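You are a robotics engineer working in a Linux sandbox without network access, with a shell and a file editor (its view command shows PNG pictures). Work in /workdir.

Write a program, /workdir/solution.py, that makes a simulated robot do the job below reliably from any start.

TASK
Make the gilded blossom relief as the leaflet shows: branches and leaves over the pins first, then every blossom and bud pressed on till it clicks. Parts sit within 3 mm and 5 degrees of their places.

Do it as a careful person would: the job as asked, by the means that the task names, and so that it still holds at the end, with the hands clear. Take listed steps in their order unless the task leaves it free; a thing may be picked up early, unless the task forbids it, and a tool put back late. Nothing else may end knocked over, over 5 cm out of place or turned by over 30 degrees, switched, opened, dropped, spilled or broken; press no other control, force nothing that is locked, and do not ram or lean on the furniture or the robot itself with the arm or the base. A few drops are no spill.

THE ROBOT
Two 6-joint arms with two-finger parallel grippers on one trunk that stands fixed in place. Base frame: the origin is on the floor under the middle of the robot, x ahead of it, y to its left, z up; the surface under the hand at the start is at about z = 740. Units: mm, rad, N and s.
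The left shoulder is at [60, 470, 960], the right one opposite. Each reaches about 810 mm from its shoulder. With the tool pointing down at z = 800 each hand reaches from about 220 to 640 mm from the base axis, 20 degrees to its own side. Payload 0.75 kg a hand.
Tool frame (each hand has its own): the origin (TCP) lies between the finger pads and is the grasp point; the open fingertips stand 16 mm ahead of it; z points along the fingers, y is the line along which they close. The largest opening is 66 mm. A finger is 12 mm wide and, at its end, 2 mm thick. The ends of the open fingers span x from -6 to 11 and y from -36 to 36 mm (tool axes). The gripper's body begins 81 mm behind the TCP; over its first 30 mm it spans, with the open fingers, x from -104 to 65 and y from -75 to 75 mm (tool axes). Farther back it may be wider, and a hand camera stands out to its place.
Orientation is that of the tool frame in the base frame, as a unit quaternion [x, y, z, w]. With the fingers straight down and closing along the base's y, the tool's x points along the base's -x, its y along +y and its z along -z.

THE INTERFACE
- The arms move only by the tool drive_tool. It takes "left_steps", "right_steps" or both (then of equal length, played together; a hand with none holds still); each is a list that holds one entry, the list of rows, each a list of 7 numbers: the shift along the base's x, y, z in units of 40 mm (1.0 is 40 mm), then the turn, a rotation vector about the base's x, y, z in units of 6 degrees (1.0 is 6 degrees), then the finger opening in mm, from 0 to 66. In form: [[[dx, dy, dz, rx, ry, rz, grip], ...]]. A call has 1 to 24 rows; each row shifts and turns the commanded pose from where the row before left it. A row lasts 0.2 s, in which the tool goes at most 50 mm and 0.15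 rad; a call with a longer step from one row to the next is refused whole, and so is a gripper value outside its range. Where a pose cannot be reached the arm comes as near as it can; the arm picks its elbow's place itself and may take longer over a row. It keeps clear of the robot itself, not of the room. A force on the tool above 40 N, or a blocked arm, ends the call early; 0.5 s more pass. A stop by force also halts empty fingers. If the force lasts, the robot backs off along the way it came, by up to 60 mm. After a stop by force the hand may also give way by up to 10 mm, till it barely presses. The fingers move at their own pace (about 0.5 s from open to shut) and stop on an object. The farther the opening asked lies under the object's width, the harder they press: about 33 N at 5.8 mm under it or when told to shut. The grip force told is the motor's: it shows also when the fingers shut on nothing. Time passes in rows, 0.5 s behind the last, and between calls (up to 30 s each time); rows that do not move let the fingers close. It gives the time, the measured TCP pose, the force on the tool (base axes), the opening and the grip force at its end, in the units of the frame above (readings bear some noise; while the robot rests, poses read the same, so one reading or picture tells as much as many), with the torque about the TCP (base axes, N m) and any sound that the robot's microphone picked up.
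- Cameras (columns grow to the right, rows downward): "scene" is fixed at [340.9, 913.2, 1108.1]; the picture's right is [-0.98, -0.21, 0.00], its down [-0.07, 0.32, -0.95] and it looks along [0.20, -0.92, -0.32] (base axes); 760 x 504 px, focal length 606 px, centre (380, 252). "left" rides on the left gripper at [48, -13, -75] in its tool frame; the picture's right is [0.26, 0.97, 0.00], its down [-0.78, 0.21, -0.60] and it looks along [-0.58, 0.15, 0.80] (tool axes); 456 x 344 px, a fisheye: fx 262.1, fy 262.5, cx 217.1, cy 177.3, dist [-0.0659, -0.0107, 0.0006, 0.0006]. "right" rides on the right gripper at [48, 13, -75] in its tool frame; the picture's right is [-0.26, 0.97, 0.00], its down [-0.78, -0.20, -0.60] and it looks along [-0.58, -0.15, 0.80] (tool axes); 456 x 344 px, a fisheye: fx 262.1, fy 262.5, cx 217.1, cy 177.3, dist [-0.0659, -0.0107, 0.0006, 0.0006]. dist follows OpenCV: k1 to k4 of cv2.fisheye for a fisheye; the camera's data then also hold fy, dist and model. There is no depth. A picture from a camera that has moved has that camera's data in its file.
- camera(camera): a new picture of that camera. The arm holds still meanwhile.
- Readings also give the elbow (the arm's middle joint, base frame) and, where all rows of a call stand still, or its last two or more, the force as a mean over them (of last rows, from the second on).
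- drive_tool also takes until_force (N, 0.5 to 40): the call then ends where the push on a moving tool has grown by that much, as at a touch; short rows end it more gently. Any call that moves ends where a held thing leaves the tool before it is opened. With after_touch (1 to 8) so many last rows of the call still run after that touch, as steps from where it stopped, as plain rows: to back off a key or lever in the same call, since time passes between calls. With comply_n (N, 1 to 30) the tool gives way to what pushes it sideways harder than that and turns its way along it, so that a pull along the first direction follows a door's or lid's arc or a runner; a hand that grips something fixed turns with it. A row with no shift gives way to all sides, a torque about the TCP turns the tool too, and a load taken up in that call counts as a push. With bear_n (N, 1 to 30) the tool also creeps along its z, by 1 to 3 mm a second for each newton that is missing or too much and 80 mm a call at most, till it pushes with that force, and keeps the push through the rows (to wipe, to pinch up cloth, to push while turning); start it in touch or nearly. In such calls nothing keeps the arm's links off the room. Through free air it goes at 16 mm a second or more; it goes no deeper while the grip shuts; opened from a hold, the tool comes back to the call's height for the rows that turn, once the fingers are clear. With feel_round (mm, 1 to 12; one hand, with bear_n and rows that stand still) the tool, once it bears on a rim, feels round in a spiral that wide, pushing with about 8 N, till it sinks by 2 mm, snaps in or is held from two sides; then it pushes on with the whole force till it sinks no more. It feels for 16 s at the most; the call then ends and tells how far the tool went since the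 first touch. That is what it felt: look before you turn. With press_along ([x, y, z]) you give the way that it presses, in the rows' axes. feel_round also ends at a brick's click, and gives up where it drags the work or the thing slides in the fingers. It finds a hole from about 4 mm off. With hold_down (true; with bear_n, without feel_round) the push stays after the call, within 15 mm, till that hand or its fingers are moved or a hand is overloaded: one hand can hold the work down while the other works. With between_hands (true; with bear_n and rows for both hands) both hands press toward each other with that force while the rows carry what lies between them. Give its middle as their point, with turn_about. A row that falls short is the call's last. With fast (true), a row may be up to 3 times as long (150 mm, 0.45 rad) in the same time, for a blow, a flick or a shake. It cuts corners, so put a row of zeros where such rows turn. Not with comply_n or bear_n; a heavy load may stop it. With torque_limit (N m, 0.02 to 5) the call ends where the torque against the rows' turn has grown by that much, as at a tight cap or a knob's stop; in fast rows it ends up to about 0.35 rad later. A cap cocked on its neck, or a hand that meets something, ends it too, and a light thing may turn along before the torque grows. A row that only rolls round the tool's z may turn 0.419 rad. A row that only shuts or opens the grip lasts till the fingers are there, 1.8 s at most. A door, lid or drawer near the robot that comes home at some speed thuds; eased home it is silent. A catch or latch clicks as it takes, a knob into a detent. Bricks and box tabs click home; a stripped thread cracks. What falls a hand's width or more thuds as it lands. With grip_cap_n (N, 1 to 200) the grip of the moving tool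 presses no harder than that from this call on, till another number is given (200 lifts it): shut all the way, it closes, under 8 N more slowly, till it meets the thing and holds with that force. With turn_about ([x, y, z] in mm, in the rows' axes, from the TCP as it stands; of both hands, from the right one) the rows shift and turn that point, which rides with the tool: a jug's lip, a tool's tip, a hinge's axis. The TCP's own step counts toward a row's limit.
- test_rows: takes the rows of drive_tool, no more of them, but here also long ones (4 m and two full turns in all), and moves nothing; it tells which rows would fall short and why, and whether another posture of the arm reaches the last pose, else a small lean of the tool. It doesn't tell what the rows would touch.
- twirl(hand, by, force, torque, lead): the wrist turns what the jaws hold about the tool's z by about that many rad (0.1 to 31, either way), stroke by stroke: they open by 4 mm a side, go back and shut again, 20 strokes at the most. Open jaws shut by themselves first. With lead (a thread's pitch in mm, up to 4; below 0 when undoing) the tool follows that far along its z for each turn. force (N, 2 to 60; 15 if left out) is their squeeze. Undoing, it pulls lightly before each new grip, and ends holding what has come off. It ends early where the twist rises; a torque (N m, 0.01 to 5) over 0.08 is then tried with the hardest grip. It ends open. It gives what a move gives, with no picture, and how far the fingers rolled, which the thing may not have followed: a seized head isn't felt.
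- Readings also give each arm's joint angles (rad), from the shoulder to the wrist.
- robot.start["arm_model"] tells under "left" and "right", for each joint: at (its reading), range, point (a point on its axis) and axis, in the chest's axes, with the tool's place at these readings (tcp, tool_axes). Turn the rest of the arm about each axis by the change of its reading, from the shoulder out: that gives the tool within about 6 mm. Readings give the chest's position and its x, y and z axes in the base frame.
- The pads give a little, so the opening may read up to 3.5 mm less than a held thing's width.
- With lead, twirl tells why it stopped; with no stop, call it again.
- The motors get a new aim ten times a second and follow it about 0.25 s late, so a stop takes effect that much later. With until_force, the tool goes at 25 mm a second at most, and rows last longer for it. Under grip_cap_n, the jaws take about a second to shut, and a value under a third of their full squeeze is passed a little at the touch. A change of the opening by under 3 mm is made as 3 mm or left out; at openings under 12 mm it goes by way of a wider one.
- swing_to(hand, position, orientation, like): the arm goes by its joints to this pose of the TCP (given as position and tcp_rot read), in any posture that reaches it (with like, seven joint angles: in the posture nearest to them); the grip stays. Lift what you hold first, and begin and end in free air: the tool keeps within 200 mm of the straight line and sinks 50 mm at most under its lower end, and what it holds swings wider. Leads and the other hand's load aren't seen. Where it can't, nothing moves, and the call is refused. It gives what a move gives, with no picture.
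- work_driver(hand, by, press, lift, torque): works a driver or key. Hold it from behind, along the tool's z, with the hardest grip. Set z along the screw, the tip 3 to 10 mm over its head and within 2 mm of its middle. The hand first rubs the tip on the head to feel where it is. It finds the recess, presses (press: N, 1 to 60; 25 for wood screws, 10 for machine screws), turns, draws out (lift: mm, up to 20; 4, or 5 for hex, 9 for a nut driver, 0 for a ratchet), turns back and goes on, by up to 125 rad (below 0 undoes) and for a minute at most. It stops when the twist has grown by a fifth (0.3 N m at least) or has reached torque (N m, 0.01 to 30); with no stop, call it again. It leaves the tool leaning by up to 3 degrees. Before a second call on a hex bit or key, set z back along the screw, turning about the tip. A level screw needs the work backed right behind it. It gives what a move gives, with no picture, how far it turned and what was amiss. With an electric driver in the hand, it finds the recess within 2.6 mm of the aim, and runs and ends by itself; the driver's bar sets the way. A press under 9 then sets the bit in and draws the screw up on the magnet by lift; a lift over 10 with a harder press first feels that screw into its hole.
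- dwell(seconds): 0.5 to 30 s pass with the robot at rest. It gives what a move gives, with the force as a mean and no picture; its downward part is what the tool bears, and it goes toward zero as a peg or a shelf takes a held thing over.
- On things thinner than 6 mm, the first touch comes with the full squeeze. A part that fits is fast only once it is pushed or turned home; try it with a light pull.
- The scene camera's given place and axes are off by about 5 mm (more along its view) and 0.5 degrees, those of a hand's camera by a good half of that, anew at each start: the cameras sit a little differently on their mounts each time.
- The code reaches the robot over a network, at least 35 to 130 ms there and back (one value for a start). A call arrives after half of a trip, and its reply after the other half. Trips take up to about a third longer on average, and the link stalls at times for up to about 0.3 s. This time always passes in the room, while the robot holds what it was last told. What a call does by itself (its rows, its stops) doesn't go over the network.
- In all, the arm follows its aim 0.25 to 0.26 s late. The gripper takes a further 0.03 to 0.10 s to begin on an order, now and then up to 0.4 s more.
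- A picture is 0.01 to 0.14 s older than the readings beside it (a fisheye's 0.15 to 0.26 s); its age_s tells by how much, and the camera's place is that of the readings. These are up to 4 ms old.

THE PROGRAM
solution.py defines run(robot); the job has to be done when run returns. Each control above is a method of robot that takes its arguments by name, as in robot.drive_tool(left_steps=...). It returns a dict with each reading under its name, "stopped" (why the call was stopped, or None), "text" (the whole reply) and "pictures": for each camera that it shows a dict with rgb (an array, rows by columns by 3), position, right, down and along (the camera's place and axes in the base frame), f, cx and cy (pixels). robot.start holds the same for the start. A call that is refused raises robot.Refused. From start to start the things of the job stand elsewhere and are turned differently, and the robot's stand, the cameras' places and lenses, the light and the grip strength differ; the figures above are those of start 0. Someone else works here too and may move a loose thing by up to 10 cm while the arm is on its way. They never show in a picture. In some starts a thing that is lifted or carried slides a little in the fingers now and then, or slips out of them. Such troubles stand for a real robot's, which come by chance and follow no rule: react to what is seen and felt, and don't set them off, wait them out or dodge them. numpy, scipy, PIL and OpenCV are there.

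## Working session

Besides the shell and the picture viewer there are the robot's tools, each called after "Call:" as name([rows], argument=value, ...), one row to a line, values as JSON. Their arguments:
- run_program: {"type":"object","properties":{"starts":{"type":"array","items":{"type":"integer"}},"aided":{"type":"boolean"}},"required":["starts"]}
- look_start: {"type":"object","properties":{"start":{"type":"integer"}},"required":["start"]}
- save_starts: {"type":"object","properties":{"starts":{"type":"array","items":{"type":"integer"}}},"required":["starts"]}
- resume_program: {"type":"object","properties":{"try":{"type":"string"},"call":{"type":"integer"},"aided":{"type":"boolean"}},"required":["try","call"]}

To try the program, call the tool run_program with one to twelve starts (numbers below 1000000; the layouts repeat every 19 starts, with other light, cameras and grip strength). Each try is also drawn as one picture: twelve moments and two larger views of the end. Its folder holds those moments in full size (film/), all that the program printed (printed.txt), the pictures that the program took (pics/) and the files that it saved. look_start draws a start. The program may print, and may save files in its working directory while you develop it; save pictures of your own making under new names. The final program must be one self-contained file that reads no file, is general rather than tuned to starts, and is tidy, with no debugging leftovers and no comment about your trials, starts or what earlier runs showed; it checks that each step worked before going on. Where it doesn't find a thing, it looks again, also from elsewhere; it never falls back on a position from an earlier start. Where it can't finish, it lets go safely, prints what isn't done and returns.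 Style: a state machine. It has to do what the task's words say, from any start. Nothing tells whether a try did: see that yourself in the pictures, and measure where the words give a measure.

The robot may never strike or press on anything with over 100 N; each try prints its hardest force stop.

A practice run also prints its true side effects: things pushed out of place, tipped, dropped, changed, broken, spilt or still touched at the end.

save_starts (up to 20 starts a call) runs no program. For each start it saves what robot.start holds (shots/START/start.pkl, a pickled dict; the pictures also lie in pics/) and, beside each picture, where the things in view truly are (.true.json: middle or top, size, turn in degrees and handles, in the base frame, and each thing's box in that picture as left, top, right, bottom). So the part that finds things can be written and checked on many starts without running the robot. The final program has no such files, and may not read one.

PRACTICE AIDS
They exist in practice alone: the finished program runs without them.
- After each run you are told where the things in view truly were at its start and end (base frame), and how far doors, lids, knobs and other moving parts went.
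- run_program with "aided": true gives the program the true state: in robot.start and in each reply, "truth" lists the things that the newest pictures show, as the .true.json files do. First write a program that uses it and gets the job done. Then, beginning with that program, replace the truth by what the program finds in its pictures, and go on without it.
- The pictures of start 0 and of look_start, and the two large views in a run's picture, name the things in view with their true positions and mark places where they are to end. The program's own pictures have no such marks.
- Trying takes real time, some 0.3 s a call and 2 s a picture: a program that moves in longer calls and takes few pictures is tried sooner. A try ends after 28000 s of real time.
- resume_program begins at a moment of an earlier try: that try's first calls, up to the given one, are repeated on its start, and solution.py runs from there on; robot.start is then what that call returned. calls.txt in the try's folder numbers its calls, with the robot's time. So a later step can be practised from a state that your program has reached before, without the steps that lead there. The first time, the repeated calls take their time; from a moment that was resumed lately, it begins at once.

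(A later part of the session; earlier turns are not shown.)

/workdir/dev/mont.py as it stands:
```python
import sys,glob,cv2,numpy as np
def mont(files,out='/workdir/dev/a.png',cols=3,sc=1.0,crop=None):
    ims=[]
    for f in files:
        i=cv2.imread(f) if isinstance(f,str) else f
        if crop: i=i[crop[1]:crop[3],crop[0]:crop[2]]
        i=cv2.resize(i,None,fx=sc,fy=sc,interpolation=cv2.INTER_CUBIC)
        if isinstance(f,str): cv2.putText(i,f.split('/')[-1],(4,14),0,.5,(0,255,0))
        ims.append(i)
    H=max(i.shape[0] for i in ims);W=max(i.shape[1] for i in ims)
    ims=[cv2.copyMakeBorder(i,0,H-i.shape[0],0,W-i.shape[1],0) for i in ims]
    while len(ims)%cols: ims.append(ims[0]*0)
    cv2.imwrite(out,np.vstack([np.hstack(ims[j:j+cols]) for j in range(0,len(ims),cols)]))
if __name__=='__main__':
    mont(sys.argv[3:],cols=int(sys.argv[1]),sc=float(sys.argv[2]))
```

View /workdir/dev/a.png

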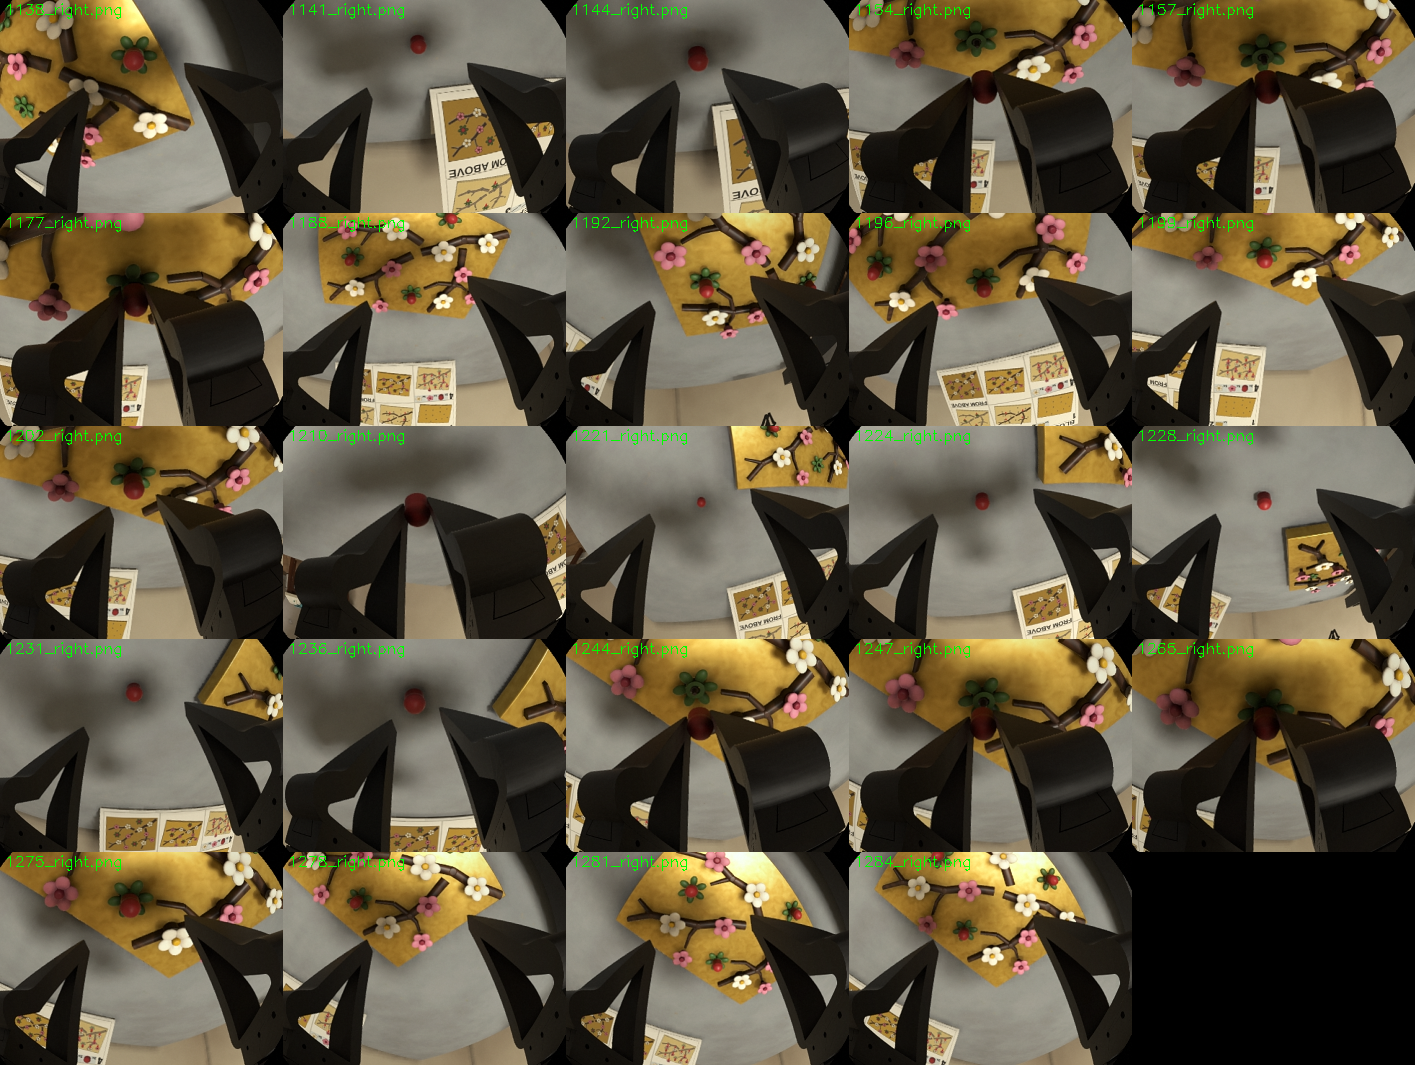

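```bash
cd /workdir/dev; cp -r src src_055; cat sol_trace.py; cp sol_trace.py ../solution.py; cat ev; cat sm.py; sed -n 1,260p src/f_plan.py
```

```text
import sys; sys.path.insert(0,'/workdir/dev')
from tracer import run
#!/bin/bash
# events round drops
grep -E "INJECT|fallen2|ADDED|^PICK.*(lean|upright)|refit False|settle failed|^(SEARCH|DRAG|REOPEN|PRESS_HOME|WITHDRAW|TWIST)|#.*(drive_tool).*(reach|force|left the)" /workdir/runs/$1/trace.txt | sed -E 's/ \| .*//; s/\[0.0 0.0 0.0 0.0 0.0 0.0\]//; s/( rosette| blossom| branch|tumbled )//g; s/floor //; s/ \[[-0-9. ]*\]$//; s/ t[0-9]+ / /' | awk '/fallen2/{l=$1" "$4;next} /ADDED/{print l,$0; l=""; next} {if(l)print l" (rejected)"; l=""; print}' | cut -c1-${2:-130}
import sys,glob,re,collections
for d in sorted(glob.glob('/workdir/runs/%s*'%sys.argv[1]),key=lambda d:(d[:18],int(d.split('start')[1]))):
    L=open(d+'/trace.txt').read().split('\n'); c=collections.Counter(); kind=None; ev=[]
    for l in L:
        w=l.split(' ')
        if l[:1].isupper():
            c[w[0]]+=1
            if w[0]=='PICK': kind=w[5][:2]
            if w[0] not in 'CALIBRATE PLAN_PULL CHOOSE PICK CARRY ALIGN INSERT FASTEN CHECK GAUGE SLIDE INSPECT PUT_BACK PLAN_PUSH FINISH SET_DOWN'.split(): ev.append('%s:%s%s'%(w[0][:4].lower(),kind,w[1] if w[0]!='WITHDRAW' else ''))
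        if 'refit False' in l: ev.append('refit-'+kind)
        if 'settle failed' in l: ev.append('settle')
        if 'held' in l and '*' in l: c['slid']+=1
        if ' check ' in l and 'False' in l: c['badcheck']+=1
    out=[]
    for e in ev:
        if out and out[-1][0]==e: out[-1][1]+=1
        else: out.append([e,1])
    print(d.split('/')[-1],'picks',c['PICK'],'down',c['SET_DOWN'],'slides',c['SLIDE'],'slid',c['slid'],'badcheck',c['badcheck'],' '.join(e+('*%d'%n if n>1 else '') for e,n in out)[:600])
# ---------------------------------------------------------------- ways to hold things

TILTS = np.array([0, 10, 18, 25, 32, 38, 44, 49]) * DEG
RESCUE_TILTS = np.array([-38, -25, 0, 25, 44]) * DEG
DRAG_TILTS = np.array([0, 25, 38, 48, 56]) * DEG
STEEPEST_FITTING = 26 * DEG
TIGHT = 100  # the cost of a pose that is only a last resort
PIN_OPENING, PUSH_GAP = 24, 9
RAKE, RAKE_GAP = BRANCHES[3], 15
EASY_REACH, FAR_REACH = 670, 700  # level distances from a shoulder
STAND_FRONT, STAND_TOP = 185., 836.  # the robot's own base plate
LEAFLET_ZONE = np.array([(805, y, 90, 900) for y in range(-200, 201, 50)])  # discs over the table's far middle
HAND_BODY = np.array([(x, y, -81) for x in np.linspace(-104, 65, 12) for y in np.linspace(-75, 75, 11)]
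                     + [(x, y, -69) for x in (40, 53, 66) for y in np.linspace(-28, 28, 6)])


def hand_points(opening):
    """Points on the fingers' skin and under the hand's body, in the tool's axes."""
    rings = [FINGER_TIP + (FINGER_WAIST - FINGER_TIP) * share for share in (0, .08, .16, .26, .38, .55, .75, 1)]
    skin = np.vstack([np.linspace(corners[k], corners[k + 2], 5) for corners in rings for k in (0, 1)])
    skin = np.vstack([skin, FINGER_ROOT]) + [0, opening / 2, 0]
    return np.vstack([skin, skin * [1, -1, 1], HAND_BODY])


OPEN_HAND = hand_points(OPEN)


def clearance(points, discs, bottom=-np.inf):
    """The least gap between points and upright columns."""
    points = points[(points[:, 2] < discs[:, 3].max(initial=-1e3) + 10) & (points[:, 2] > bottom)]
    level = norm(points[:, None, :2] - discs[None, :, :2]) - discs[:, 2]
    return np.maximum(level, points[:, None, 2] - discs[:, 3]).min(initial=10)


def gaps_between(these, those):
    """The level gaps between two sets of discs."""
    return norm(these[:, None, :2] - those[None, :, :2]) - these[:, None, 2] - those[None, :, 2]


class Grip:
    """The tool's pose in a part's axes: the pads meet at `point`, with the fingertips at the height `tip`.

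    `snug` is how the part moves as the pads close; `righting` is the cost of then putting it down upright.
    `raking` is the part's pose when it is about to push a thing at the origin along x."""

    def __init__(self, point, heading, tilt, tip, width, cost=0., spare=12):
        turn, rise = pointing(heading, tilt), point[2] - tip
        inset = min(5, rise / (2 * abs(np.sin(tilt)) + 1e-9))
        depth = (rise - inset * abs(np.sin(tilt))) / np.cos(tilt)
        self.tool = frame(turn, point - turn @ [3.9 + np.sign(tilt) * (5 - inset), 0, 16.9 - depth])
        self.point, self.tilt, self.width, self.opening = point, abs(tilt), width, width + spare
        self.cost, self.snug, self.righting, self.raking = cost + (tilt / .3) ** 2, np.eye(4), 0., None


def room_on(branch, tool, width):
    """The gap between the half-open fingers and the rest of a branch."""
    return clearance(apply(tool, np.vstack([hand_points(width + 3), hand_points(width + 12)])), branch.discs, -1)


def branch_pinches(branch):
    """Points along a branch's thick limb, with its heading, width and height there."""
    return [((x, y, 4.5), heading_of(b - a), width, height)
            for a, b in branch.spans for x, y, width, height in np.linspace(a, b, 6)[1:-1] if height > 8]


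@cache
def grips_for(kind):
    """The ways to hold a kind; a leaning tool reaches farther."""
    if kind is not kind.upright:
        return list(rescue_grips(kind))
    if kind is BUD:
        return [Grip((0, 0, 8), 0, tilt, 3, 16) for tilt in TILTS]
    if kind is LEAF:
        ways = [(tilt, 0) for tilt in TILTS] + [(TILTS[-1], 3.5), (TILTS[-1], 7)]
        return [Grip(rz(heading) @ (-short, 0, 5), heading, tilt, 1.2, 37, short ** 2 / 2)
                for heading in (7.5 * DEG, 37.5 * DEG) for tilt, short in ways]
    if kind not in BRANCHES:
        return [Grip((0, 0, 11), side * np.pi / 2, tilt, 3, 2 * kind.radius - 1) for side in (1, -1) for tilt in TILTS]
    grips = []
    for (point, heading, width, _), turn, tilt in product(branch_pinches(kind), (0, np.pi), TILTS):
        grip = Grip(point, heading + turn, tilt, 1.2, width, (norm(point[:2]) / 20) ** 2)
        room = room_on(kind, grip.tool, width)
        grip.cost += 3 * max(0, 1 - room)
        if room > .2 and norm(point[:2]) < 52:
            grips.append(grip)
    return grips + list(rake_grips()) if kind is RAKE else grips


def rake_grips():
    """Grips on either end of the bent branch; its other end then pushes with its hollow side, pressed to the table."""
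    for (handle, blade), tilt in product(permutations([RAKE.spans[0], RAKE.spans[3][::-1]]), TILTS[4:]):
        x, y, width, _ = .75 * handle[0] + .25 * handle[1]
        grip = Grip((x, y, 4.5), heading_of(handle[1] - handle[0]), tilt, 1.2, width, TIGHT)
        end = flat(*blade[0][:2], 3, heading_of(blade[1] - blade[0]))
        hollow = np.sign(end[1, 1])
        grip.raking = inv(end @ flat(20, hollow * (23 + RAKE_GAP), 0, hollow * np.pi / 2))
        yield grip


def rescue_grips(kind):
    """Grips on a tumbled part, across it or from its top to its underside, whichever lies more or less level."""
    upright, attitude = kind.upright, kind.attitude
    if upright in BRANCHES:
        pinches = [(point, *way, 5.5) for point, heading, width, height in branch_pinches(upright)
                   for way in ((rz(heading)[:, 1], width), (UP, height))]
    else:
        usual, height = grips_for(upright)[0], upright.discs[0, 3]
        by_socket = upright in (PINK, WHITE) and lean_of(attitude) > 150 * DEG
        point, width, below = (4 * UP, 14.6, 3.5) if by_socket else (usual.point, usual.width, 5.5)
        downhill = heading_of(attitude[2])
        pinches = [(point, rz(downhill + turn)[:, 1], width, below) for turn in np.arange(8) * np.pi / 8]
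        pinches.append((height / 2 * UP, UP, height, 5.5))
    for (point, closing, width, below), side, tilt, spare in product(pinches, (1, -1), RESCUE_TILTS, (12, 4)):
        point, closing = apply(attitude, point), attitude[:3, :3] @ closing
        heading, slope = heading_of(closing), np.arcsin(np.clip(closing[2], -1, 1))
        if abs(slope) > (46 if upright in BRANCHES else 25) * DEG or (spare < 12 and upright in BRANCHES):
            continue
        grip = Grip(point, heading + side * np.pi / 2, tilt, max(1.2, point[2] - below), width,
                    (slope / .2) ** 2 + (norm(point[:2]) / 25) ** 2 + 12 - spare, spare)
        grip.snug = frame(expm(slope * rz(heading)[:, 1]), point) @ shift(-point)
        tool = inv(grip.snug @ attitude) @ grip.tool
        if upright not in BRANCHES or room_on(upright, tool, width) > 0:
            lean = way_down(upright, tool, width)[1]
            helps = lean < max((27 if upright is BUD else 50) * DEG, lean_of(attitude) - 85 * DEG)
            grip.righting = (lean / .25) ** 2 if helps else np.inf
            yield grip


def way_down(kind, tool, width):
    """The tool's poses that put a held part down as nearly upright as the hand's bulk allows, and the lean left.

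    A branch that is held upside down by one end is stood on the other, and swivels down between the pads."""
    axis = np.cross(tool[:3, 2], -UP)
    axis, hand, pinch = axis / (norm(axis) + 1e-9), hand_points(width + 12), apply(tool, TIP)
    for lean in np.arange(0, np.pi, 3 * DEG):
        up = expm(axis * lean)[2]
        heights, tilt = kind.skin @ up, np.arccos(np.clip(-up @ tool[:3, 2], -1, 1))
        lift = max(heights.min() - (apply(tool, hand) @ up - 5 * (hand[:, 2] < -60)).min(), 0)
        if lift < 4 and tilt < 76 * DEG:
            break
    swivels = kind in BRANCHES and lean > .2 and abs(axis @ tool[:3, 1]) > .9 and heights.max() < pinch @ up + 25
    foot, way = kind.skin[heights.argmin()], []
    for share in np.linspace(0, 1, 8) if swivels else [0]:
        point = [*foot[:2], lift] + expm(axis * lean * (1 - share)) @ (pinch - foot)
        way.append(frame(expm(axis * (lean + (tilt - 30 * DEG) * share)) @ tool[:3, :3], point) @ shift(-TIP))
    return way, 0 if swivels else lean


class Errand:
    """An arm takes a part with a grip: to its place, to a spot on the table as it lies, to rake in a far part,
    or else to set it upright."""

    def __init__(self, arm, part, grip, place=None, spot=None, far_part=None):
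        self.arm, self.part, self.grip = arm, part, grip
        self.place, self.spot, self.far_part = place, spot, far_part
        self.kind = part.kind.upright if spot is None else part.kind
        self.taken_with = None

    def take(self):
        """The hold on the part, now that the fingers have shut on it."""
        self.taken_with = self.arm.tool()
        attitude = self.part.kind.attitude @ inv(self.kind.attitude)
        return Hold(self.kind, inv(self.taken_with) @ self.part.pose @ self.grip.snug @ attitude)


class Stroke:
    """An arm leads a point of the panel along a line: a pin between the fingers, or an edge before them."""

    def __init__(self, arm, tool, handle, move, panel, pinched):
        self.arm, self.tool, self.handle, self.move, self.pinched = arm, inv(panel) @ tool, handle, move, pinched
        self.opening, self.gap = (PIN_OPENING, 0) if pinched else (0, PUSH_GAP)
        self.poses = slid(panel, handle, move)


def slid(panel, handle, move):
    """The panel's poses while one point of it is led along a straight line."""
    poses = [panel]
    for _ in range(10):
        lever, step = poses[-1][:2, :2] @ handle, move[:2] / 10
        turn = (lever[0] * step[1] - lever[1] * step[0]) / (100 ** 2 + lever @ lever)
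        poses.append(shift(*(step - turn * np.array([-lever[1], lever[0]])), 0) @ poses[-1] @ frame(rz(turn)))
    return poses


def distance_left(panel, goal):
    """How far the panel is from a pose, with its turn counted in."""
    return np.hypot(apart(panel, goal), 90 * wrap(yaw_of(panel) - yaw_of(goal)))


def gap_to_panel(discs, poses):
    points = np.c_[discs[:, :2], np.zeros(len(discs))]
    return min((norm(np.maximum(abs(apply(inv(pose), points)[:, :2]) - HALF_PANEL, 0)) - discs[:, 2]).min()
               for pose in poses)


def gap_to_stand(points):
    return np.maximum(points[:, 0] - STAND_FRONT, points[:, 2] - STAND_TOP).min()


def stand_off(arm, tool, height):
    """A pose over a grip, drawn back along the fingers where the stand and the wrist allow, with the part in view."""
    for back in np.linspace(.7 * height, 0, 5):
        pose = shift(0, 0, height - back) @ tool @ shift(0, 0, -back / max(-tool[2, 2], .6))
        roll, pitch = arm.angles_for(pose)[3:5]
        if gap_to_stand(apply(pose, OPEN_HAND)) > 8 and abs(roll) < 1.9 and pitch > .25:
            break
    return pose


class Planner:
    """Weighs tool poses by the arm's comfort and the room round the hand."""

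    def __init__(self, scene, arms):
        self.scene, self.arms = scene, arms
        self.chance = np.random.default_rng(0)

    def shuffle(self, setbacks):
        """A random cost that grows with the setbacks, so that other ways get their turn."""
        return self.chance.uniform(0, min(setbacks, 8))

    def columns(self, *without):
        """All that stands up from the table or the panel, as covering discs."""
        scene = self.scene
        things = [(part.kind, part.pose) for part in scene.parts if part not in without]
        things += [(place.kind, scene.panel @ place.filled) for place in scene.places
                   if place.filled is not None and place not in without]
        return np.vstack([discs_of(PANEL, scene.panel)[1:]] + [discs_of(*thing) for thing in things])

    def room(self, tool, opening, columns):
        """The least gap between the hand and the things round it."""
        points = apply(tool, hand_points(opening))
        local = apply(inv(self.scene.panel), points)
        beside = np.maximum((abs(local[:, :2]) - HALF_PANEL).max(1), local[:, 2] - FACE)
        room = min(clearance(points, columns[norm(columns[:, :2] - tool[:2, 3]) < 160]), gap_to_stand(points))
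        return room if self.scene.on_panel(tool[:3, 3]) and beside.min() > 0 else min(room, beside.min())

    def strain(self, arm, tool):
        """How awkward a pose is for an arm."""
        if not arm.reaches(tool):
            return np.inf
        angles = arm.angles_for(tool)
        if tool[0, 3] < 340 and gap_to_stand(apply(arm.forward(angles), OPEN_HAND)) < 1:
            return np.inf
        at_limit = angles[4] < .3 or angles[1] > arm.lowest - .012
        return ((max(arm.stretch(tool) - 520, 0) / 25) ** 2 + (angles[5] / 1.2) ** 2 + (angles[3] / .8) ** 2
                + (max(.6 - angles[4], 0) / .2) ** 2 + (TIGHT if at_limit else 0))

    def cost(self, arm, tool, grip, columns):
        room = min(self.room(tool, opening, columns) for opening in (grip.width + 2, grip.opening - 2))
        if room <= -1.5:
            return np.inf
        return self.strain(arm, tool) + max(6 - room, 0) ** 2 / 3 + (TIGHT if room < .5 else 0)

    def best_turn(self, arm, kind, tool, grip, pose, columns):
        """The least cost and its tool pose, over the turns of a part that look alike; `tool` is in the part's axes."""
        best = np.inf, None
        tools = [pose @ turn @ tool for turn in kind.turns]
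        for strain, tool in sorted(((self.strain(arm, tool), tool) for tool in tools), key=first):
            if strain >= best[0]:
                break
```

Call:
run_program(starts=[421,420], aided=true)

```text
start 421: the program ran to its end; ended at 1293 s after 1098 calls; force stops 0; side effects: none; picture: runs/056_start421/film.png
truly, at the start (base frame, mm): gilded panel middle [549.0, 2.0, 758.0], turned -90.0 degrees; thick branch middle [470.0, 272.0, 744.0], turned -101.0 degrees; long branch middle [631.0, 319.0, 744.0], turned -113.0 degrees; forked branch middle [503.0, 479.0, 744.0], turned -71.0 degrees; bent branch middle [404.0, 299.0, 744.0], turned -102.0 degrees; leaf rosette middle [634.0, 207.0, 744.0], turned -76.0 degrees; leaf rosette middle [729.0, 231.0, 744.0], turned -71.0 degrees; leaf rosette middle [674.0, 308.0, 744.0], turned -75.0 degrees; white blossom middle [341.0, -80.0, 747.0], turned -120.0 degrees; white blossom middle [532.0, -265.0, 747.0], turned -63.0 degrees; white blossom middle [687.0, -340.0, 747.0], turned -60.0 degrees; white blossom middle [396.0, -397.0, 747.0], turned -32.0 degrees; white blossom middle [644.0, -228.0, 747.0], turned 36.0 degrees; pink blossom middle [372.0, -168.0, 747.0], turned 45.0 degrees; pink blossom middle [580.0, -326.0, 747.0], turned 83.0 degrees; pink blossom middle [582.0, -206.0, 747.0], turned 122.0 degrees
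truly, at the end (base frame, mm): gilded panel middle [552.0, -8.0, 758.0], turned -92.0 degrees; thick branch middle [494.0, 74.0, 764.0], turned -92.0 degrees; long branch middle [588.0, -72.0, 764.0], turned -91.0 degrees; forked branch middle [579.0, 69.0, 764.0], turned -92.0 degrees; bent branch middle [508.0, -67.0, 764.0], turned -92.0 degrees; leaf rosette middle [466.0, 34.0, 764.0], turned 148.0 degrees; leaf rosette middle [549.0, -93.0, 764.0], turned -151.0 degrees; leaf rosette middle [612.0, 10.0, 764.0], turned -91.0 degrees; white blossom middle [518.0, 38.0, 776.0], turned -91.0 degrees; white blossom middle [496.0, -31.0, 776.0], turned -20.0 degrees; white blossom middle [609.0, 65.0, 776.0], turned -18.0 degrees; white blossom middle [600.0, -84.0, 776.0], turned 53.0 degrees; white blossom middle [485.0, 99.0, 776.0], turned 126.0 degrees; pink blossom middle [636.0, -40.0, 776.0], turned 50.0 degrees; pink blossom middle [549.0, 80.0, 776.0], turned 125.0 degrees; pink blossom middle [591.0, 116.0, 776.0], turned -163.0 degrees
The relief is made.
calls 1098 views 167 clock 1292.6 cpu 75 wall 1529

start 420: the program ran to its end; ended at 1401 s after 1140 calls; force stops 0; side effects: none; picture: runs/056_start420/film.png
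truly, at the start (base frame, mm): gilded panel middle [550.0, 16.0, 758.0], turned -92.0 degrees; thick branch middle [382.0, 278.0, 744.0], turned -149.0 degrees; long branch middle [622.0, 291.0, 744.0], turned -122.0 degrees; forked branch middle [441.0, 474.0, 744.0], turned -101.0 degrees; bent branch middle [510.0, 308.0, 744.0], turned -85.0 degrees; leaf rosette middle [696.0, 214.0, 744.0], turned -89.0 degrees; leaf rosette middle [686.0, 289.0, 744.0], turned -63.0 degrees; leaf rosette middle [680.0, 388.0, 744.0], turned -32.0 degrees; white blossom middle [355.0, -162.0, 747.0], turned -67.0 degrees; white blossom middle [447.0, -190.0, 747.0], turned -29.0 degrees; white blossom middle [502.0, -255.0, 747.0], turned -4.0 degrees; white blossom middle [428.0, -422.0, 747.0], turned -25.0 degrees; white blossom middle [642.0, -221.0, 747.0], turned 20.0 degrees; pink blossom middle [440.0, -249.0, 747.0], turned 65.0 degrees; pink blossom middle [564.0, -309.0, 747.0], turned 107.0 degrees; pink blossom middle [576.0, -219.0, 747.0], turned 109.0 degrees
truly, at the end (base frame, mm): gilded panel middle [545.0, 6.0, 758.0], turned -91.0 degrees; thick branch middle [486.0, 88.0, 764.0], turned -91.0 degrees; long branch middle [581.0, -58.0, 764.0], turned -91.0 degrees; forked branch middle [572.0, 83.0, 764.0], turned -91.0 degrees; bent branch middle [501.0, -53.0, 764.0], turned -91.0 degrees; leaf rosette middle [542.0, -79.0, 764.0], turned -151.0 degrees; leaf rosette middle [604.0, 24.0, 764.0], turned -91.0 degrees; leaf rosette middle [458.0, 48.0, 764.0], turned -150.0 degrees; white blossom middle [511.0, 52.0, 776.0], turned -19.0 degrees; white blossom middle [593.0, -70.0, 776.0], turned 52.0 degrees; white blossom middle [477.0, 113.0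, 776.0], turned 53.0 degrees; white blossom middle [489.0, -18.0, 776.0], turned 53.0 degrees; white blossom middle [602.0, 80.0, 776.0], turned 52.0 degrees; pink blossom middle [492.0, -83.0, 776.0], turned 125.0 degrees; pink blossom middle [629.0, -26.0, 776.0], turned 124.0 degrees; pink blossom middle [542.0, 94.0, 776.0], turned 123.0 degrees
The relief is made.
calls 1140 views 172 clock 1400.8 cpu 86 wall 1681
```

```bash
cd /workdir/dev; P=../runs/055_start420/pics; ls $P | grep png | sort -n | tr '\n' ' ' | sed 's/.png//g; s/_left/L/g; s/_right/R/g'; ls ../runs/055_start420/film
```

```text
000L 000R 000_scene 004L 008L 012L 016L 021R 025R 029R 033R 036R 041R 045R 049R 054L 058L 062L 066L 071R 075R 083R 095R 098R 103R 111R 124R 128R 132R 141R 153R 159L 179L 184R 202R 207L 210L 218L 222L 226L 230L 234L 243L 257L 260L 265L 269L 272L 281L 295L 298L 303L 306L 310L 315L 318L 322L 326L 330L 333L 336L 340L 343L 347L 351L 355L 358L 361L 366L 370L 373L 377L 381L 385L 388L 392L 396L 400L 403L 406L 411L 415L 419L 422L 426L 435L 447L 450L 454L 458L 461L 470L 481L 484L 489L 493L 496L 505L 518L 521L 525L 529L 532L 541L 553L 556L 559L 565R 568R 575R 586R 590L 604L 608L 611L 621L 625L 641L 647L 650L 654L 665L 668L 688L 694L 697L 700L 711L 717L 730L 736L 740L 744L 752L 755L 773L 779L 782L 785L 789L 792L 805L 808L 820L 827L 830L 833L 851L 855L 867L 873L 877L 880L 889L 900L 903L 906L 918L 922L 945L 949L 976L 982L 985L 988L 991L 995R 998R 1005R 1010R 1023R 1031R 1034R 1037R 1046R 1052R 1061R 1070R 1073R 1076R 1086R 1092R 1101R 1109R 1112R 1116R 1124R 1128R 1139R 1148R 1151R 1154R 1161R 1167R 1170R 1183R 1186R 1190R 1210R 1220R 1223R 1226R 1233R 1237R 1244R 1254R 1257R 1260R 1268R 1272R 1281R 1289R 1292R 1295R 1303R 1308R 1316R 1324R 1327R 1330R 1341R 1344R 1353R 1361R 1364R 1367R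 1375R 1378R 1389R 1398R 1401R 1404R 1411R 1416R 1436R 1445R 1448R 1451R 1459R 1463R 1479R 1488R 1491R 1494R 1501R 1505R 1525R 1534R 1537R 1556R 1566R 1575R 1578R 1581R 1584R 1604R 1607R 1625R 1628R 1644R 00_0s.png
01_50s.png
02_126s.png
03_197s.png
04_307s.png
05_488s.png
06_764s.png
07_946s.png
08_1165s.png
09_1432s.png
10_1856s.png
11_2212s.png
```

View /workdir/runs/055_start420/film.png

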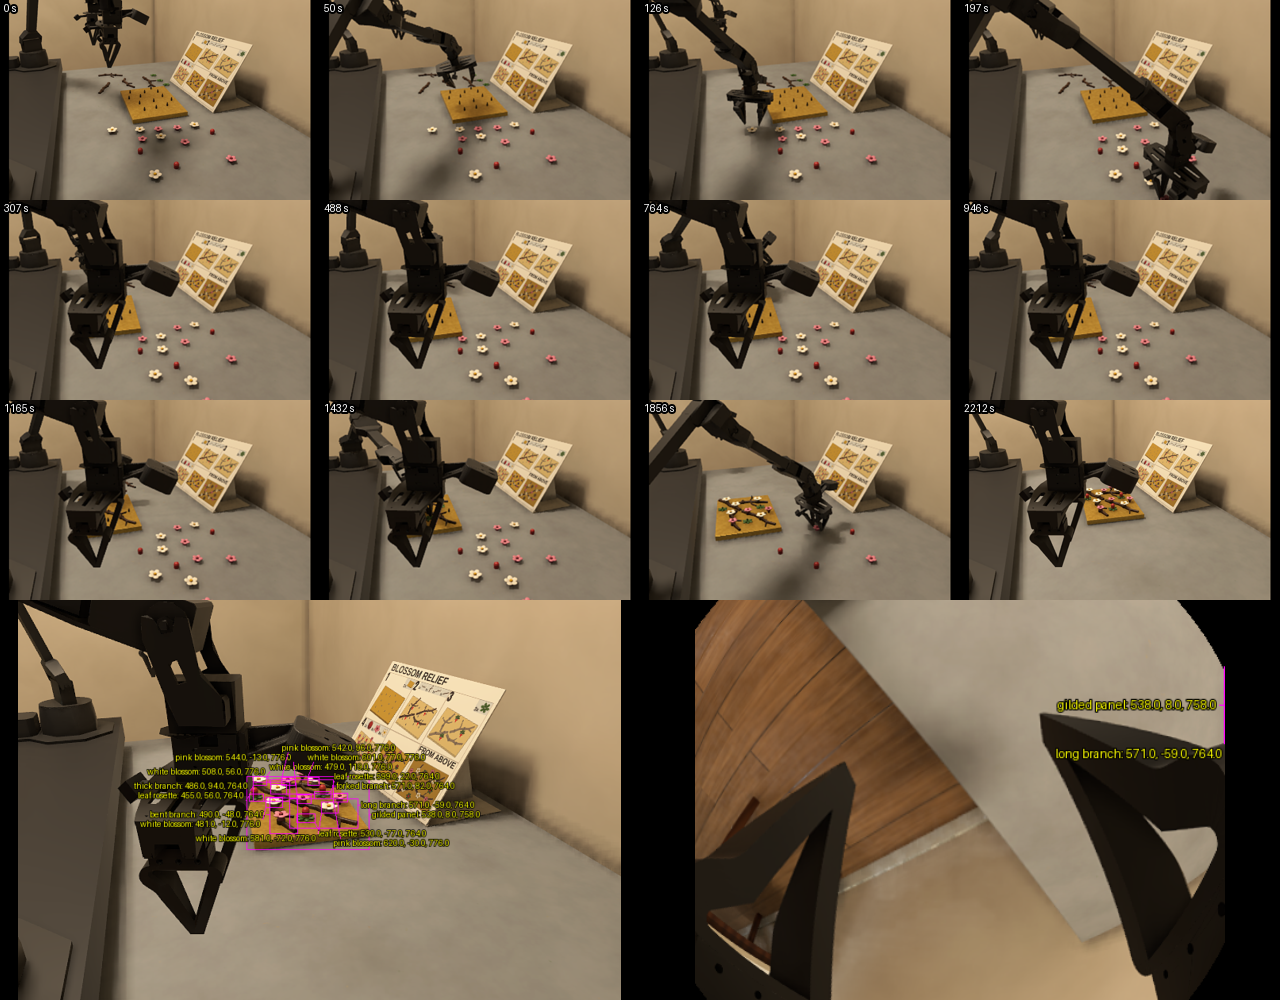

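```bash
cd /workdir/dev; P=../runs/055_start420/pics; fs=$(ls $P | grep png | sort -n | awk -F_ '$1>=207 && $1<=400' | sed "s#^#$P/#"); echo $fs | wc -w; python3 mont.py 7 0.5 $fs
```

```text
43
```

View /workdir/dev/a.png

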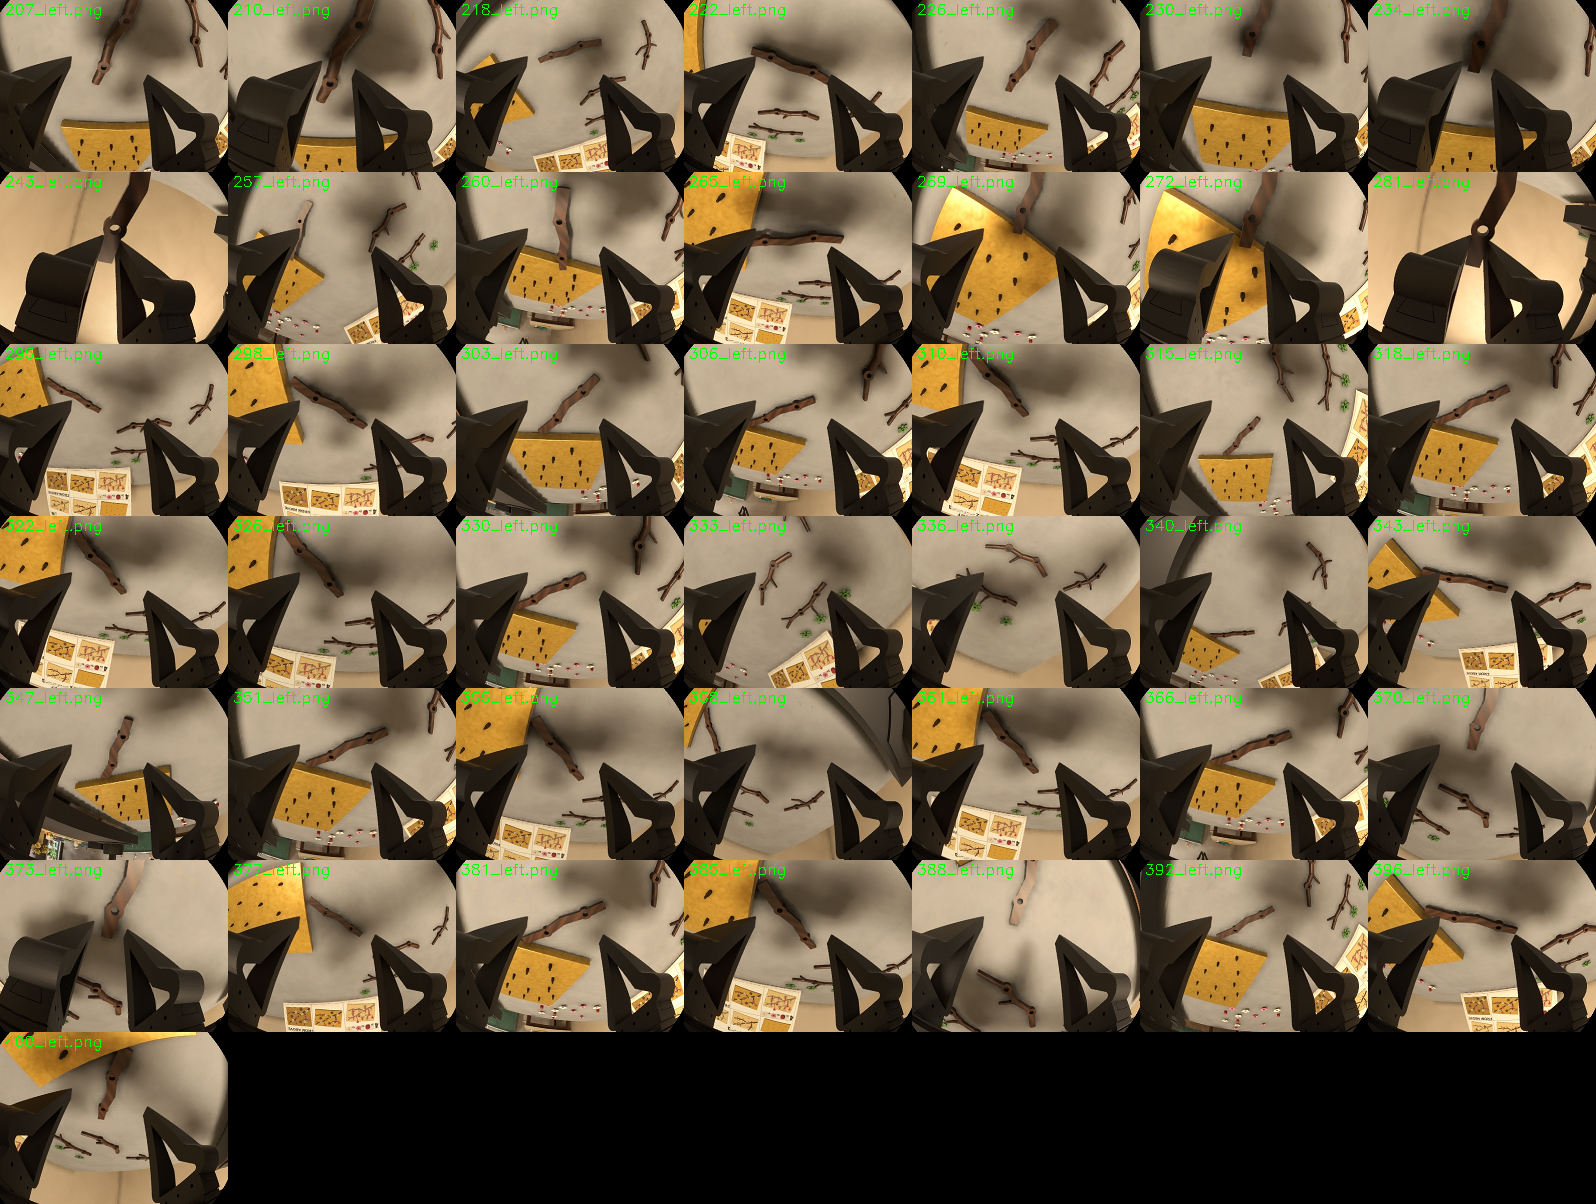

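```bash
cd /workdir/dev; sed -n 260,437p src/f_plan.py; sed -n 14,120p src/a_geometry.py; sed -n 300,326p src/g_job.py
```

```text
                break
            best = min(best, (self.cost(arm, tool, grip, columns), tool), key=first)
        return best

    def costs(self, kind, pose, thing=None, steepest=np.pi):
        """For each arm and each of the kind's grips, the cost of holding it at a pose."""
        columns = self.columns(thing)
        return np.array([[self.best_turn(arm, kind, grip.tool, grip, pose, columns)[0]
                          if grip.tilt < steepest else np.inf for grip in grips_for(kind)] for arm in self.arms])

    def viewpoints(self, target, distance, tilt, busy, setbacks):
        """An arm and two poses from which its camera sees a point aslant, from different sides."""
        ways = []
        for arm, heading, lean in product(self.arms, np.arange(16) * np.pi / 8, (0, .2, .35, .5, .7, .9)):
            turn = pointing(heading, lean)
            tool = frame(turn, target - turn @ apply(inv(arm.fingers), distance * np.array([0, -.2, .98])))
            tool[2, 3] += max(self.scene.table + 55 - apply(tool, OPEN_HAND)[:, 2].min(), 0)
            cost = min(self.strain(arm, tool), arm.stretch(tool) + 1e3) + ((lean - tilt) / .15) ** 2
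            ways.append((cost + (0 if arm is busy else 2) + self.shuffle(setbacks), arm, heading, tool))
        pairs = [(a[0] + b[0] + ((abs(wrap(a[2] - b[2])) - np.pi / 2) / .25) ** 2, a[1], a[3], b[3])
                 for a, b in combinations(sorted(ways, key=first)[:50], 2) if a[1] is b[1]]
        return min(pairs, key=first)[1:]

    def taking(self, part, setbacks=0):
        """The costs of taking a part, for each arm and grip."""
        own = [grip.cost + 2 * self.shuffle(setbacks) for grip in grips_for(part.kind)]
        return self.costs(part.kind, part.pose, part) + own

    def errand(self, part, costs, **goal):
        """The errand with the cheapest arm and grip."""
        arm, grip = np.unravel_index(costs.argmin(), costs.shape)
        return Errand(self.arms[arm], part, grips_for(part.kind)[grip], **goal)

    def fitting(self, places, setbacks):
        """The next errand for places of one kind: straight to a place if one grip will do, else by way of the table."""
        kind = places[0].kind
        parts = [part for part in self.scene.parts if part.kind is kind]
        if not parts:
            return None
        takes = np.array([self.taking(part, setbacks) for part in parts])
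        puts = np.array([self.costs(kind, self.scene.panel @ place.pose, place, STEEPEST_FITTING) for place in places])
        totals = takes[:, None] + puts[None]
        least = np.minimum(totals.min((2, 3)), 1e4)
        i, j = min(zip(*linear_sum_assignment(least)), key=lambda pair: least[pair])
        if least[i, j] < TIGHT:
            return self.errand(parts[i], totals[i, j], place=places[j])
        easiest = takes.min((1, 2)).argmin()
        errand = self.detour(parts[easiest], takes[easiest], puts.min(0), [self.scene.panel])
        return errand if errand or least[i, j] == 1e4 else self.errand(parts[i], totals[i, j], place=places[j])

    def righting(self, setbacks):
        """An errand that sets a tumbled part upright, or else lays it where that can be done."""
        for part in self.scene.tumbled():
            take, put = self.taking(part, setbacks), np.array([[grip.righting for grip in grips_for(part.kind)]] * 2)
            if (take + put).min() < take.min() + put.min() + 25:
                return self.errand(part, take + put)
            errand = self.detour(part, take, put, [self.scene.panel])
            if errand:
                return errand
        return None

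    def detour(self, part, take, put, panel_poses):
        """An errand to a spot from which the part can be taken again with one of the grips that `put` allows."""
        if take.min() == np.inf or put.min() == np.inf:
            return None
        taker = self.arms[take.min(1).argmin()]
        putter = self.arms[(put.min(1) + .01 * np.minimum(take.min(1), 50)).argmin()]
        for spot in islice(self.free_spots(part, taker, putter, panel_poses), 60):
            there = self.costs(part.kind, spot, part)
            if (take + there).min() < take.min() + 20 and (put + there).min() < put.min() + 20:
                return self.errand(part, take + there, spot=spot)
        return None

    def dragging(self, part):
        """An arm and two tool poses, in a part's axes, between which the fingertips draw it out to be gripped."""
        columns, starts, ends = self.columns(part), [], []
        for arm, (x, y, radius, top) in product(self.arms, discs_of(part.kind, part.pose)[::3]):
            for share, swing, tilt in product((0, .35, .6, .8), (0, .6, -.6, 1.2, -1.2, 1.8, -1.8), DRAG_TILTS):
                heading = arm.bearing((x, y)) + swing
                point = [x, y, top] - share * radius * rz(heading)[:, 0]
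                grip, eased = (Grip(point, heading, lean, top, 0, 40 * share, 4) for lean in (tilt, min(tilt, .75)))
                starts.append((grip.cost + self.cost(arm, grip.tool, grip, columns), arm, grip.tool, eased.tool))
        cost, arm, start, eased = min(starts, key=first)
        own = [grip.cost for grip in grips_for(part.kind)]
        for way, length in product(CIRCLE[::2], (12, 22, 40, 60)):
            moves = [shift(*way * step, 0) for step in np.linspace(0, length, 6)]
            jam = np.diff([self.jam(part.kind, move @ part.pose, columns) for move in moves]).clip(0).sum()
            if jam < 5 and self.strain(arm, moves[-1] @ eased) < np.inf:
                grasp = (self.costs(part.kind, moves[-1] @ part.pose, part) + own).min()
                ends.append((min(grasp, 2 * TIGHT) + 5 * jam + self.chance.uniform(0, 3), moves[-1] @ eased))
        if not ends or cost == np.inf:
            return None
        return arm, inv(part.pose) @ start, inv(part.pose) @ min(ends, key=first)[1]

    def sweep(self, arm, grip, far_part, columns, setbacks):
        """The cost of raking a part in with a grip on the branch, and the part's poses on the way."""
        ways, spot, obstacles = [], far_part.pose[:2, 3], np.vstack([columns, LEAFLET_ZONE])
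        for turn in np.arange(-.9, 1, .1):
            length = RAKE_GAP + min((arm.distance(spot) - EASY_REACH) / np.cos(turn), 150)
            start = flat(*spot, self.scene.table, arm.bearing(spot) + np.pi + turn)
            way = [start @ shift(step, 0, 0) for step in (0, *np.linspace(4, length, 4))]
            strains = [self.cost(arm, pose @ grip.raking @ grip.tool, grip, columns) for pose in way]
            jams = [self.jam(RAKE, pose @ grip.raking, obstacles) + self.jam(far_part.kind, pose, obstacles)
                    for pose in way]
            cost = np.mean(strains) + np.mean(jams) + self.jam(RAKE, start @ grip.raking, obstacles)
            ways.append((cost + (turn / .4) ** 2 + 2 * self.shuffle(setbacks), way))
        return min(ways, key=first)

    def raking(self, branch, far_part, setbacks):
        """An errand that takes the branch by one end to rake a far part in, or else lays it where that can be done."""
        columns, take = self.columns(branch, far_part), self.taking(branch, setbacks)
        put = np.array([[np.inf if grip.raking is None else self.sweep(arm, grip, far_part, columns, setbacks)[0]
                         for grip in grips_for(RAKE)] for arm in self.arms])
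        if self.scene.on_panel(branch.pose[:3, 3]) or (take + put).min() >= put.min() + TIGHT + 40:
            return self.detour(branch, take, put, [self.scene.panel])
        return self.errand(branch, take + put, far_part=far_part)

    def jam(self, kind, pose, columns):
        """How far a part at a pose overlaps other things, the panel's edge and the stand."""
        discs = discs_of(kind, pose)
        edge = abs((abs(apply(inv(self.scene.panel), discs[:, :3])[:, :2]) - HALF_PANEL).max(1))
        overlaps = discs[:, 2] - edge, -gaps_between(discs, columns), STAND_FRONT + discs[:, 2] - discs[:, 0]
        return sum(overlap.max(initial=0) for overlap in overlaps)

    def free_spots(self, part, taker, putter, panel_poses):
        """Poses on the table with room round them, those that suit both arms first."""
        def trouble(point):
            reaches = np.array([taker.distance(point), putter.distance(point)])
            return (((reaches - 450) / 60) ** 2).sum() + norm(point - part.pose[:3, 3]) / 100

        columns = self.columns(part)
        points = [np.array([x, y, self.scene.table]) for x in range(260, 590, 25) for y in range(-575, 600, 25)]
        for point in sorted(points, key=trouble):
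            swing = taker.bearing(point) - taker.bearing(part.pose[:3, 3])
            for turn in (0, .8, -.8, 1.6, -1.6, 2.4, -2.4, np.pi) if len(part.kind.turns) == 1 else (0,):
                spot = flat(*point, yaw_of(part.pose) + swing + turn)
                discs = discs_of(part.kind, spot)
                if (gaps_between(discs, columns).min() > 30 and gap_to_panel(discs, panel_poses) > 45
                        and discs[:, 0].min() > 225):
                    yield spot

    def landing(self, errand, hold):
        """The tool's poses that put a held part down: on the errand's spot, on another, or else where it lay."""
        arm, grip, columns = errand.arm, errand.grip, self.columns()
        way = way_down(hold.kind, inv(hold.pose), grip.width)[0]
        planned = [] if errand.spot is None else [errand.spot]
        others = self.free_spots(Part(hold.kind, errand.part.pose), arm, arm, [self.scene.panel])
        for number, spot in enumerate(chain(planned, islice(others, 600))):
            tool = self.best_turn(arm, hold.kind, way[0], grip, spot, columns)[1]
            if tool is not None:
                errand.spot = tool @ inv(way[0])
                worst = max(self.cost(arm, errand.spot @ tool, grip, columns) for tool in way)
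                if worst < (TIGHT if number < len(planned) else 5 + number / 10):
                    return [errand.spot @ tool for tool in way]
        errand.spot = errand.taken_with @ hold.pose
        return [errand.taken_with]

    def clearing(self, panel_poses, setbacks):
        """The parts that lie in the panel's way, and an errand that takes one of them aside."""
        parts = [part for part in self.scene.parts if not self.scene.on_panel(part.pose[:3, 3])
                 and gap_to_panel(discs_of(part.kind, part.pose), panel_poses) < 20]
        for part in parts:
            gentle = np.where([[grip.tilt < STEEPEST_FITTING for grip in grips_for(part.kind)]] * 2, 0, np.inf)
            errand = self.detour(part, self.taking(part, setbacks), gentle, panel_poses)
            if errand:
                return parts, errand
        return parts, None

    def pull(self, goal):
        """The stroke on a pin that brings the panel nearest to a pose."""
        panel, ways = self.scene.panel, []
        for pin in PINS:
            covers = [place.kind for place in self.scene.places if place.filled is not None and place.sits_on(pin)]
            if not any(kind in CLICKING for kind in covers):
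                ways += [(pin, move, apply(panel, [*pin, 30.5 if covers else 22]), move)
                         for move in fan(apply(goal, [*pin, 0]) - apply(panel, [*pin, 0]), 110)]
        return self.best_stroke(ways, goal, True)

from scipy.linalg import block_diag
from scipy.optimize import linear_sum_assignment
from scipy.spatial.transform import Rotation

UP = np.array([0., 0., 1.])
DEG = np.pi / 180


# ---------------------------------------------------------------- geometry

def first(items):
    return items[0]


def rx(a):
    return np.array([[1, 0, 0], [0, np.cos(a), -np.sin(a)], [0, np.sin(a), np.cos(a)]])


def ry(a):
    return np.array([[np.cos(a), 0, np.sin(a)], [0, 1, 0], [-np.sin(a), 0, np.cos(a)]])


def rz(a):
    return np.array([[np.cos(a), -np.sin(a), 0], [np.sin(a), np.cos(a), 0], [0, 0, 1]])


def expm(vector):
    return cv2.Rodrigues(np.asarray(vector, float))[0]


def logm(matrix):
    return Rotation.from_matrix(matrix).as_rotvec()


def frame(rotation=np.eye(3), position=(0, 0, 0)):
    pose = np.eye(4)
    pose[:3, :3], pose[:3, 3] = rotation, position
    return pose


def shift(*position):
    return frame(position=np.ravel(position))


def flat(x, y, z, yaw):
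    """A level pose."""
    return frame(rz(yaw), (x, y, z))


def inv(pose):
    return frame(pose[:3, :3].T, -pose[:3, :3].T @ pose[:3, 3])


def apply(pose, points):
    return np.asarray(points) @ pose[:3, :3].T + pose[:3, 3]


def twist(six):
    """The pose for a rotation vector followed by a shift."""
    return frame(expm(six[:3]), six[3:])


def untwist(pose):
    return np.r_[logm(pose[:3, :3]), pose[:3, 3]]


def yaw_of(pose):
    return np.arctan2(pose[1, 0] - pose[0, 1], pose[0, 0] + pose[1, 1])


def heading_of(vector):
    return np.arctan2(vector[1], vector[0])


def lean_of(pose):
    return np.arccos(np.clip(pose[2, 2], -1, 1))


def wrap(angle, period=2 * np.pi):
    return (angle + period / 2) % period - period / 2


def norm(vector):
    return np.linalg.norm(vector, axis=-1)


def apart(a, b):
    """The level distance between two poses."""
    return norm(a[:2, 3] - b[:2, 3])


def spread(*sigmas):
    """A covariance from standard deviations."""
    return np.diag(np.square(np.hstack(sigmas)))


def pointing(heading, tilt):
    """A tool that points down, leans out towards the heading and closes across it."""
    return rz(heading) @ ry(np.pi - tilt)


def way_between(a, b):
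    """Evenly spaced poses from one to another."""
    turn = logm(b[:3, :3] @ a[:3, :3].T)
    return [frame(expm(turn * share) @ a[:3, :3], a[:3, 3] + (b - a)[:3, 3] * share) for share in np.linspace(0, 1, 8)]


            view = self.survey(target, 170, roll)
            lookalikes = BRANCHES if self.missing()[0] in BRANCHES else []
            self.scene.find_parts(view, target, list(dict.fromkeys(lookalikes + self.missing())))
            if self.setbacks > 1:
                for kind in self.missing():
                    self.follow_up(view, kind, target)
        if self.missing():
            self.setbacks += 2
        return self.plan_pull

    def hunt(self):
        """Looks for a part that fell or was moved, round about where it was last."""
        kind, last = self.lost
        for off in (0, 0), *CIRCLE[4::8] * 160:
            target = np.r_[np.clip(last + off, (250, -600), (780, 600)), self.scene.table + 10]
            if any(self.follow_up(view, kind, target) for view in self.look_round(target, 290, .1)):
                return self.plan_pull
        return self.search if self.missing() else self.plan_pull

    def plan_pull(self):
        """Sets fallen parts upright, and draws the panel within reach once nothing lies in its way."""
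        if self.giving_up():
            return self.choose
        self.errand = self.planner.righting(self.setbacks)
        if self.errand:
            return self.pick
        goal, begun = flat(*WORK_POSE[:2], self.scene.table, WORK_POSE[2]), self.seat is not None
```

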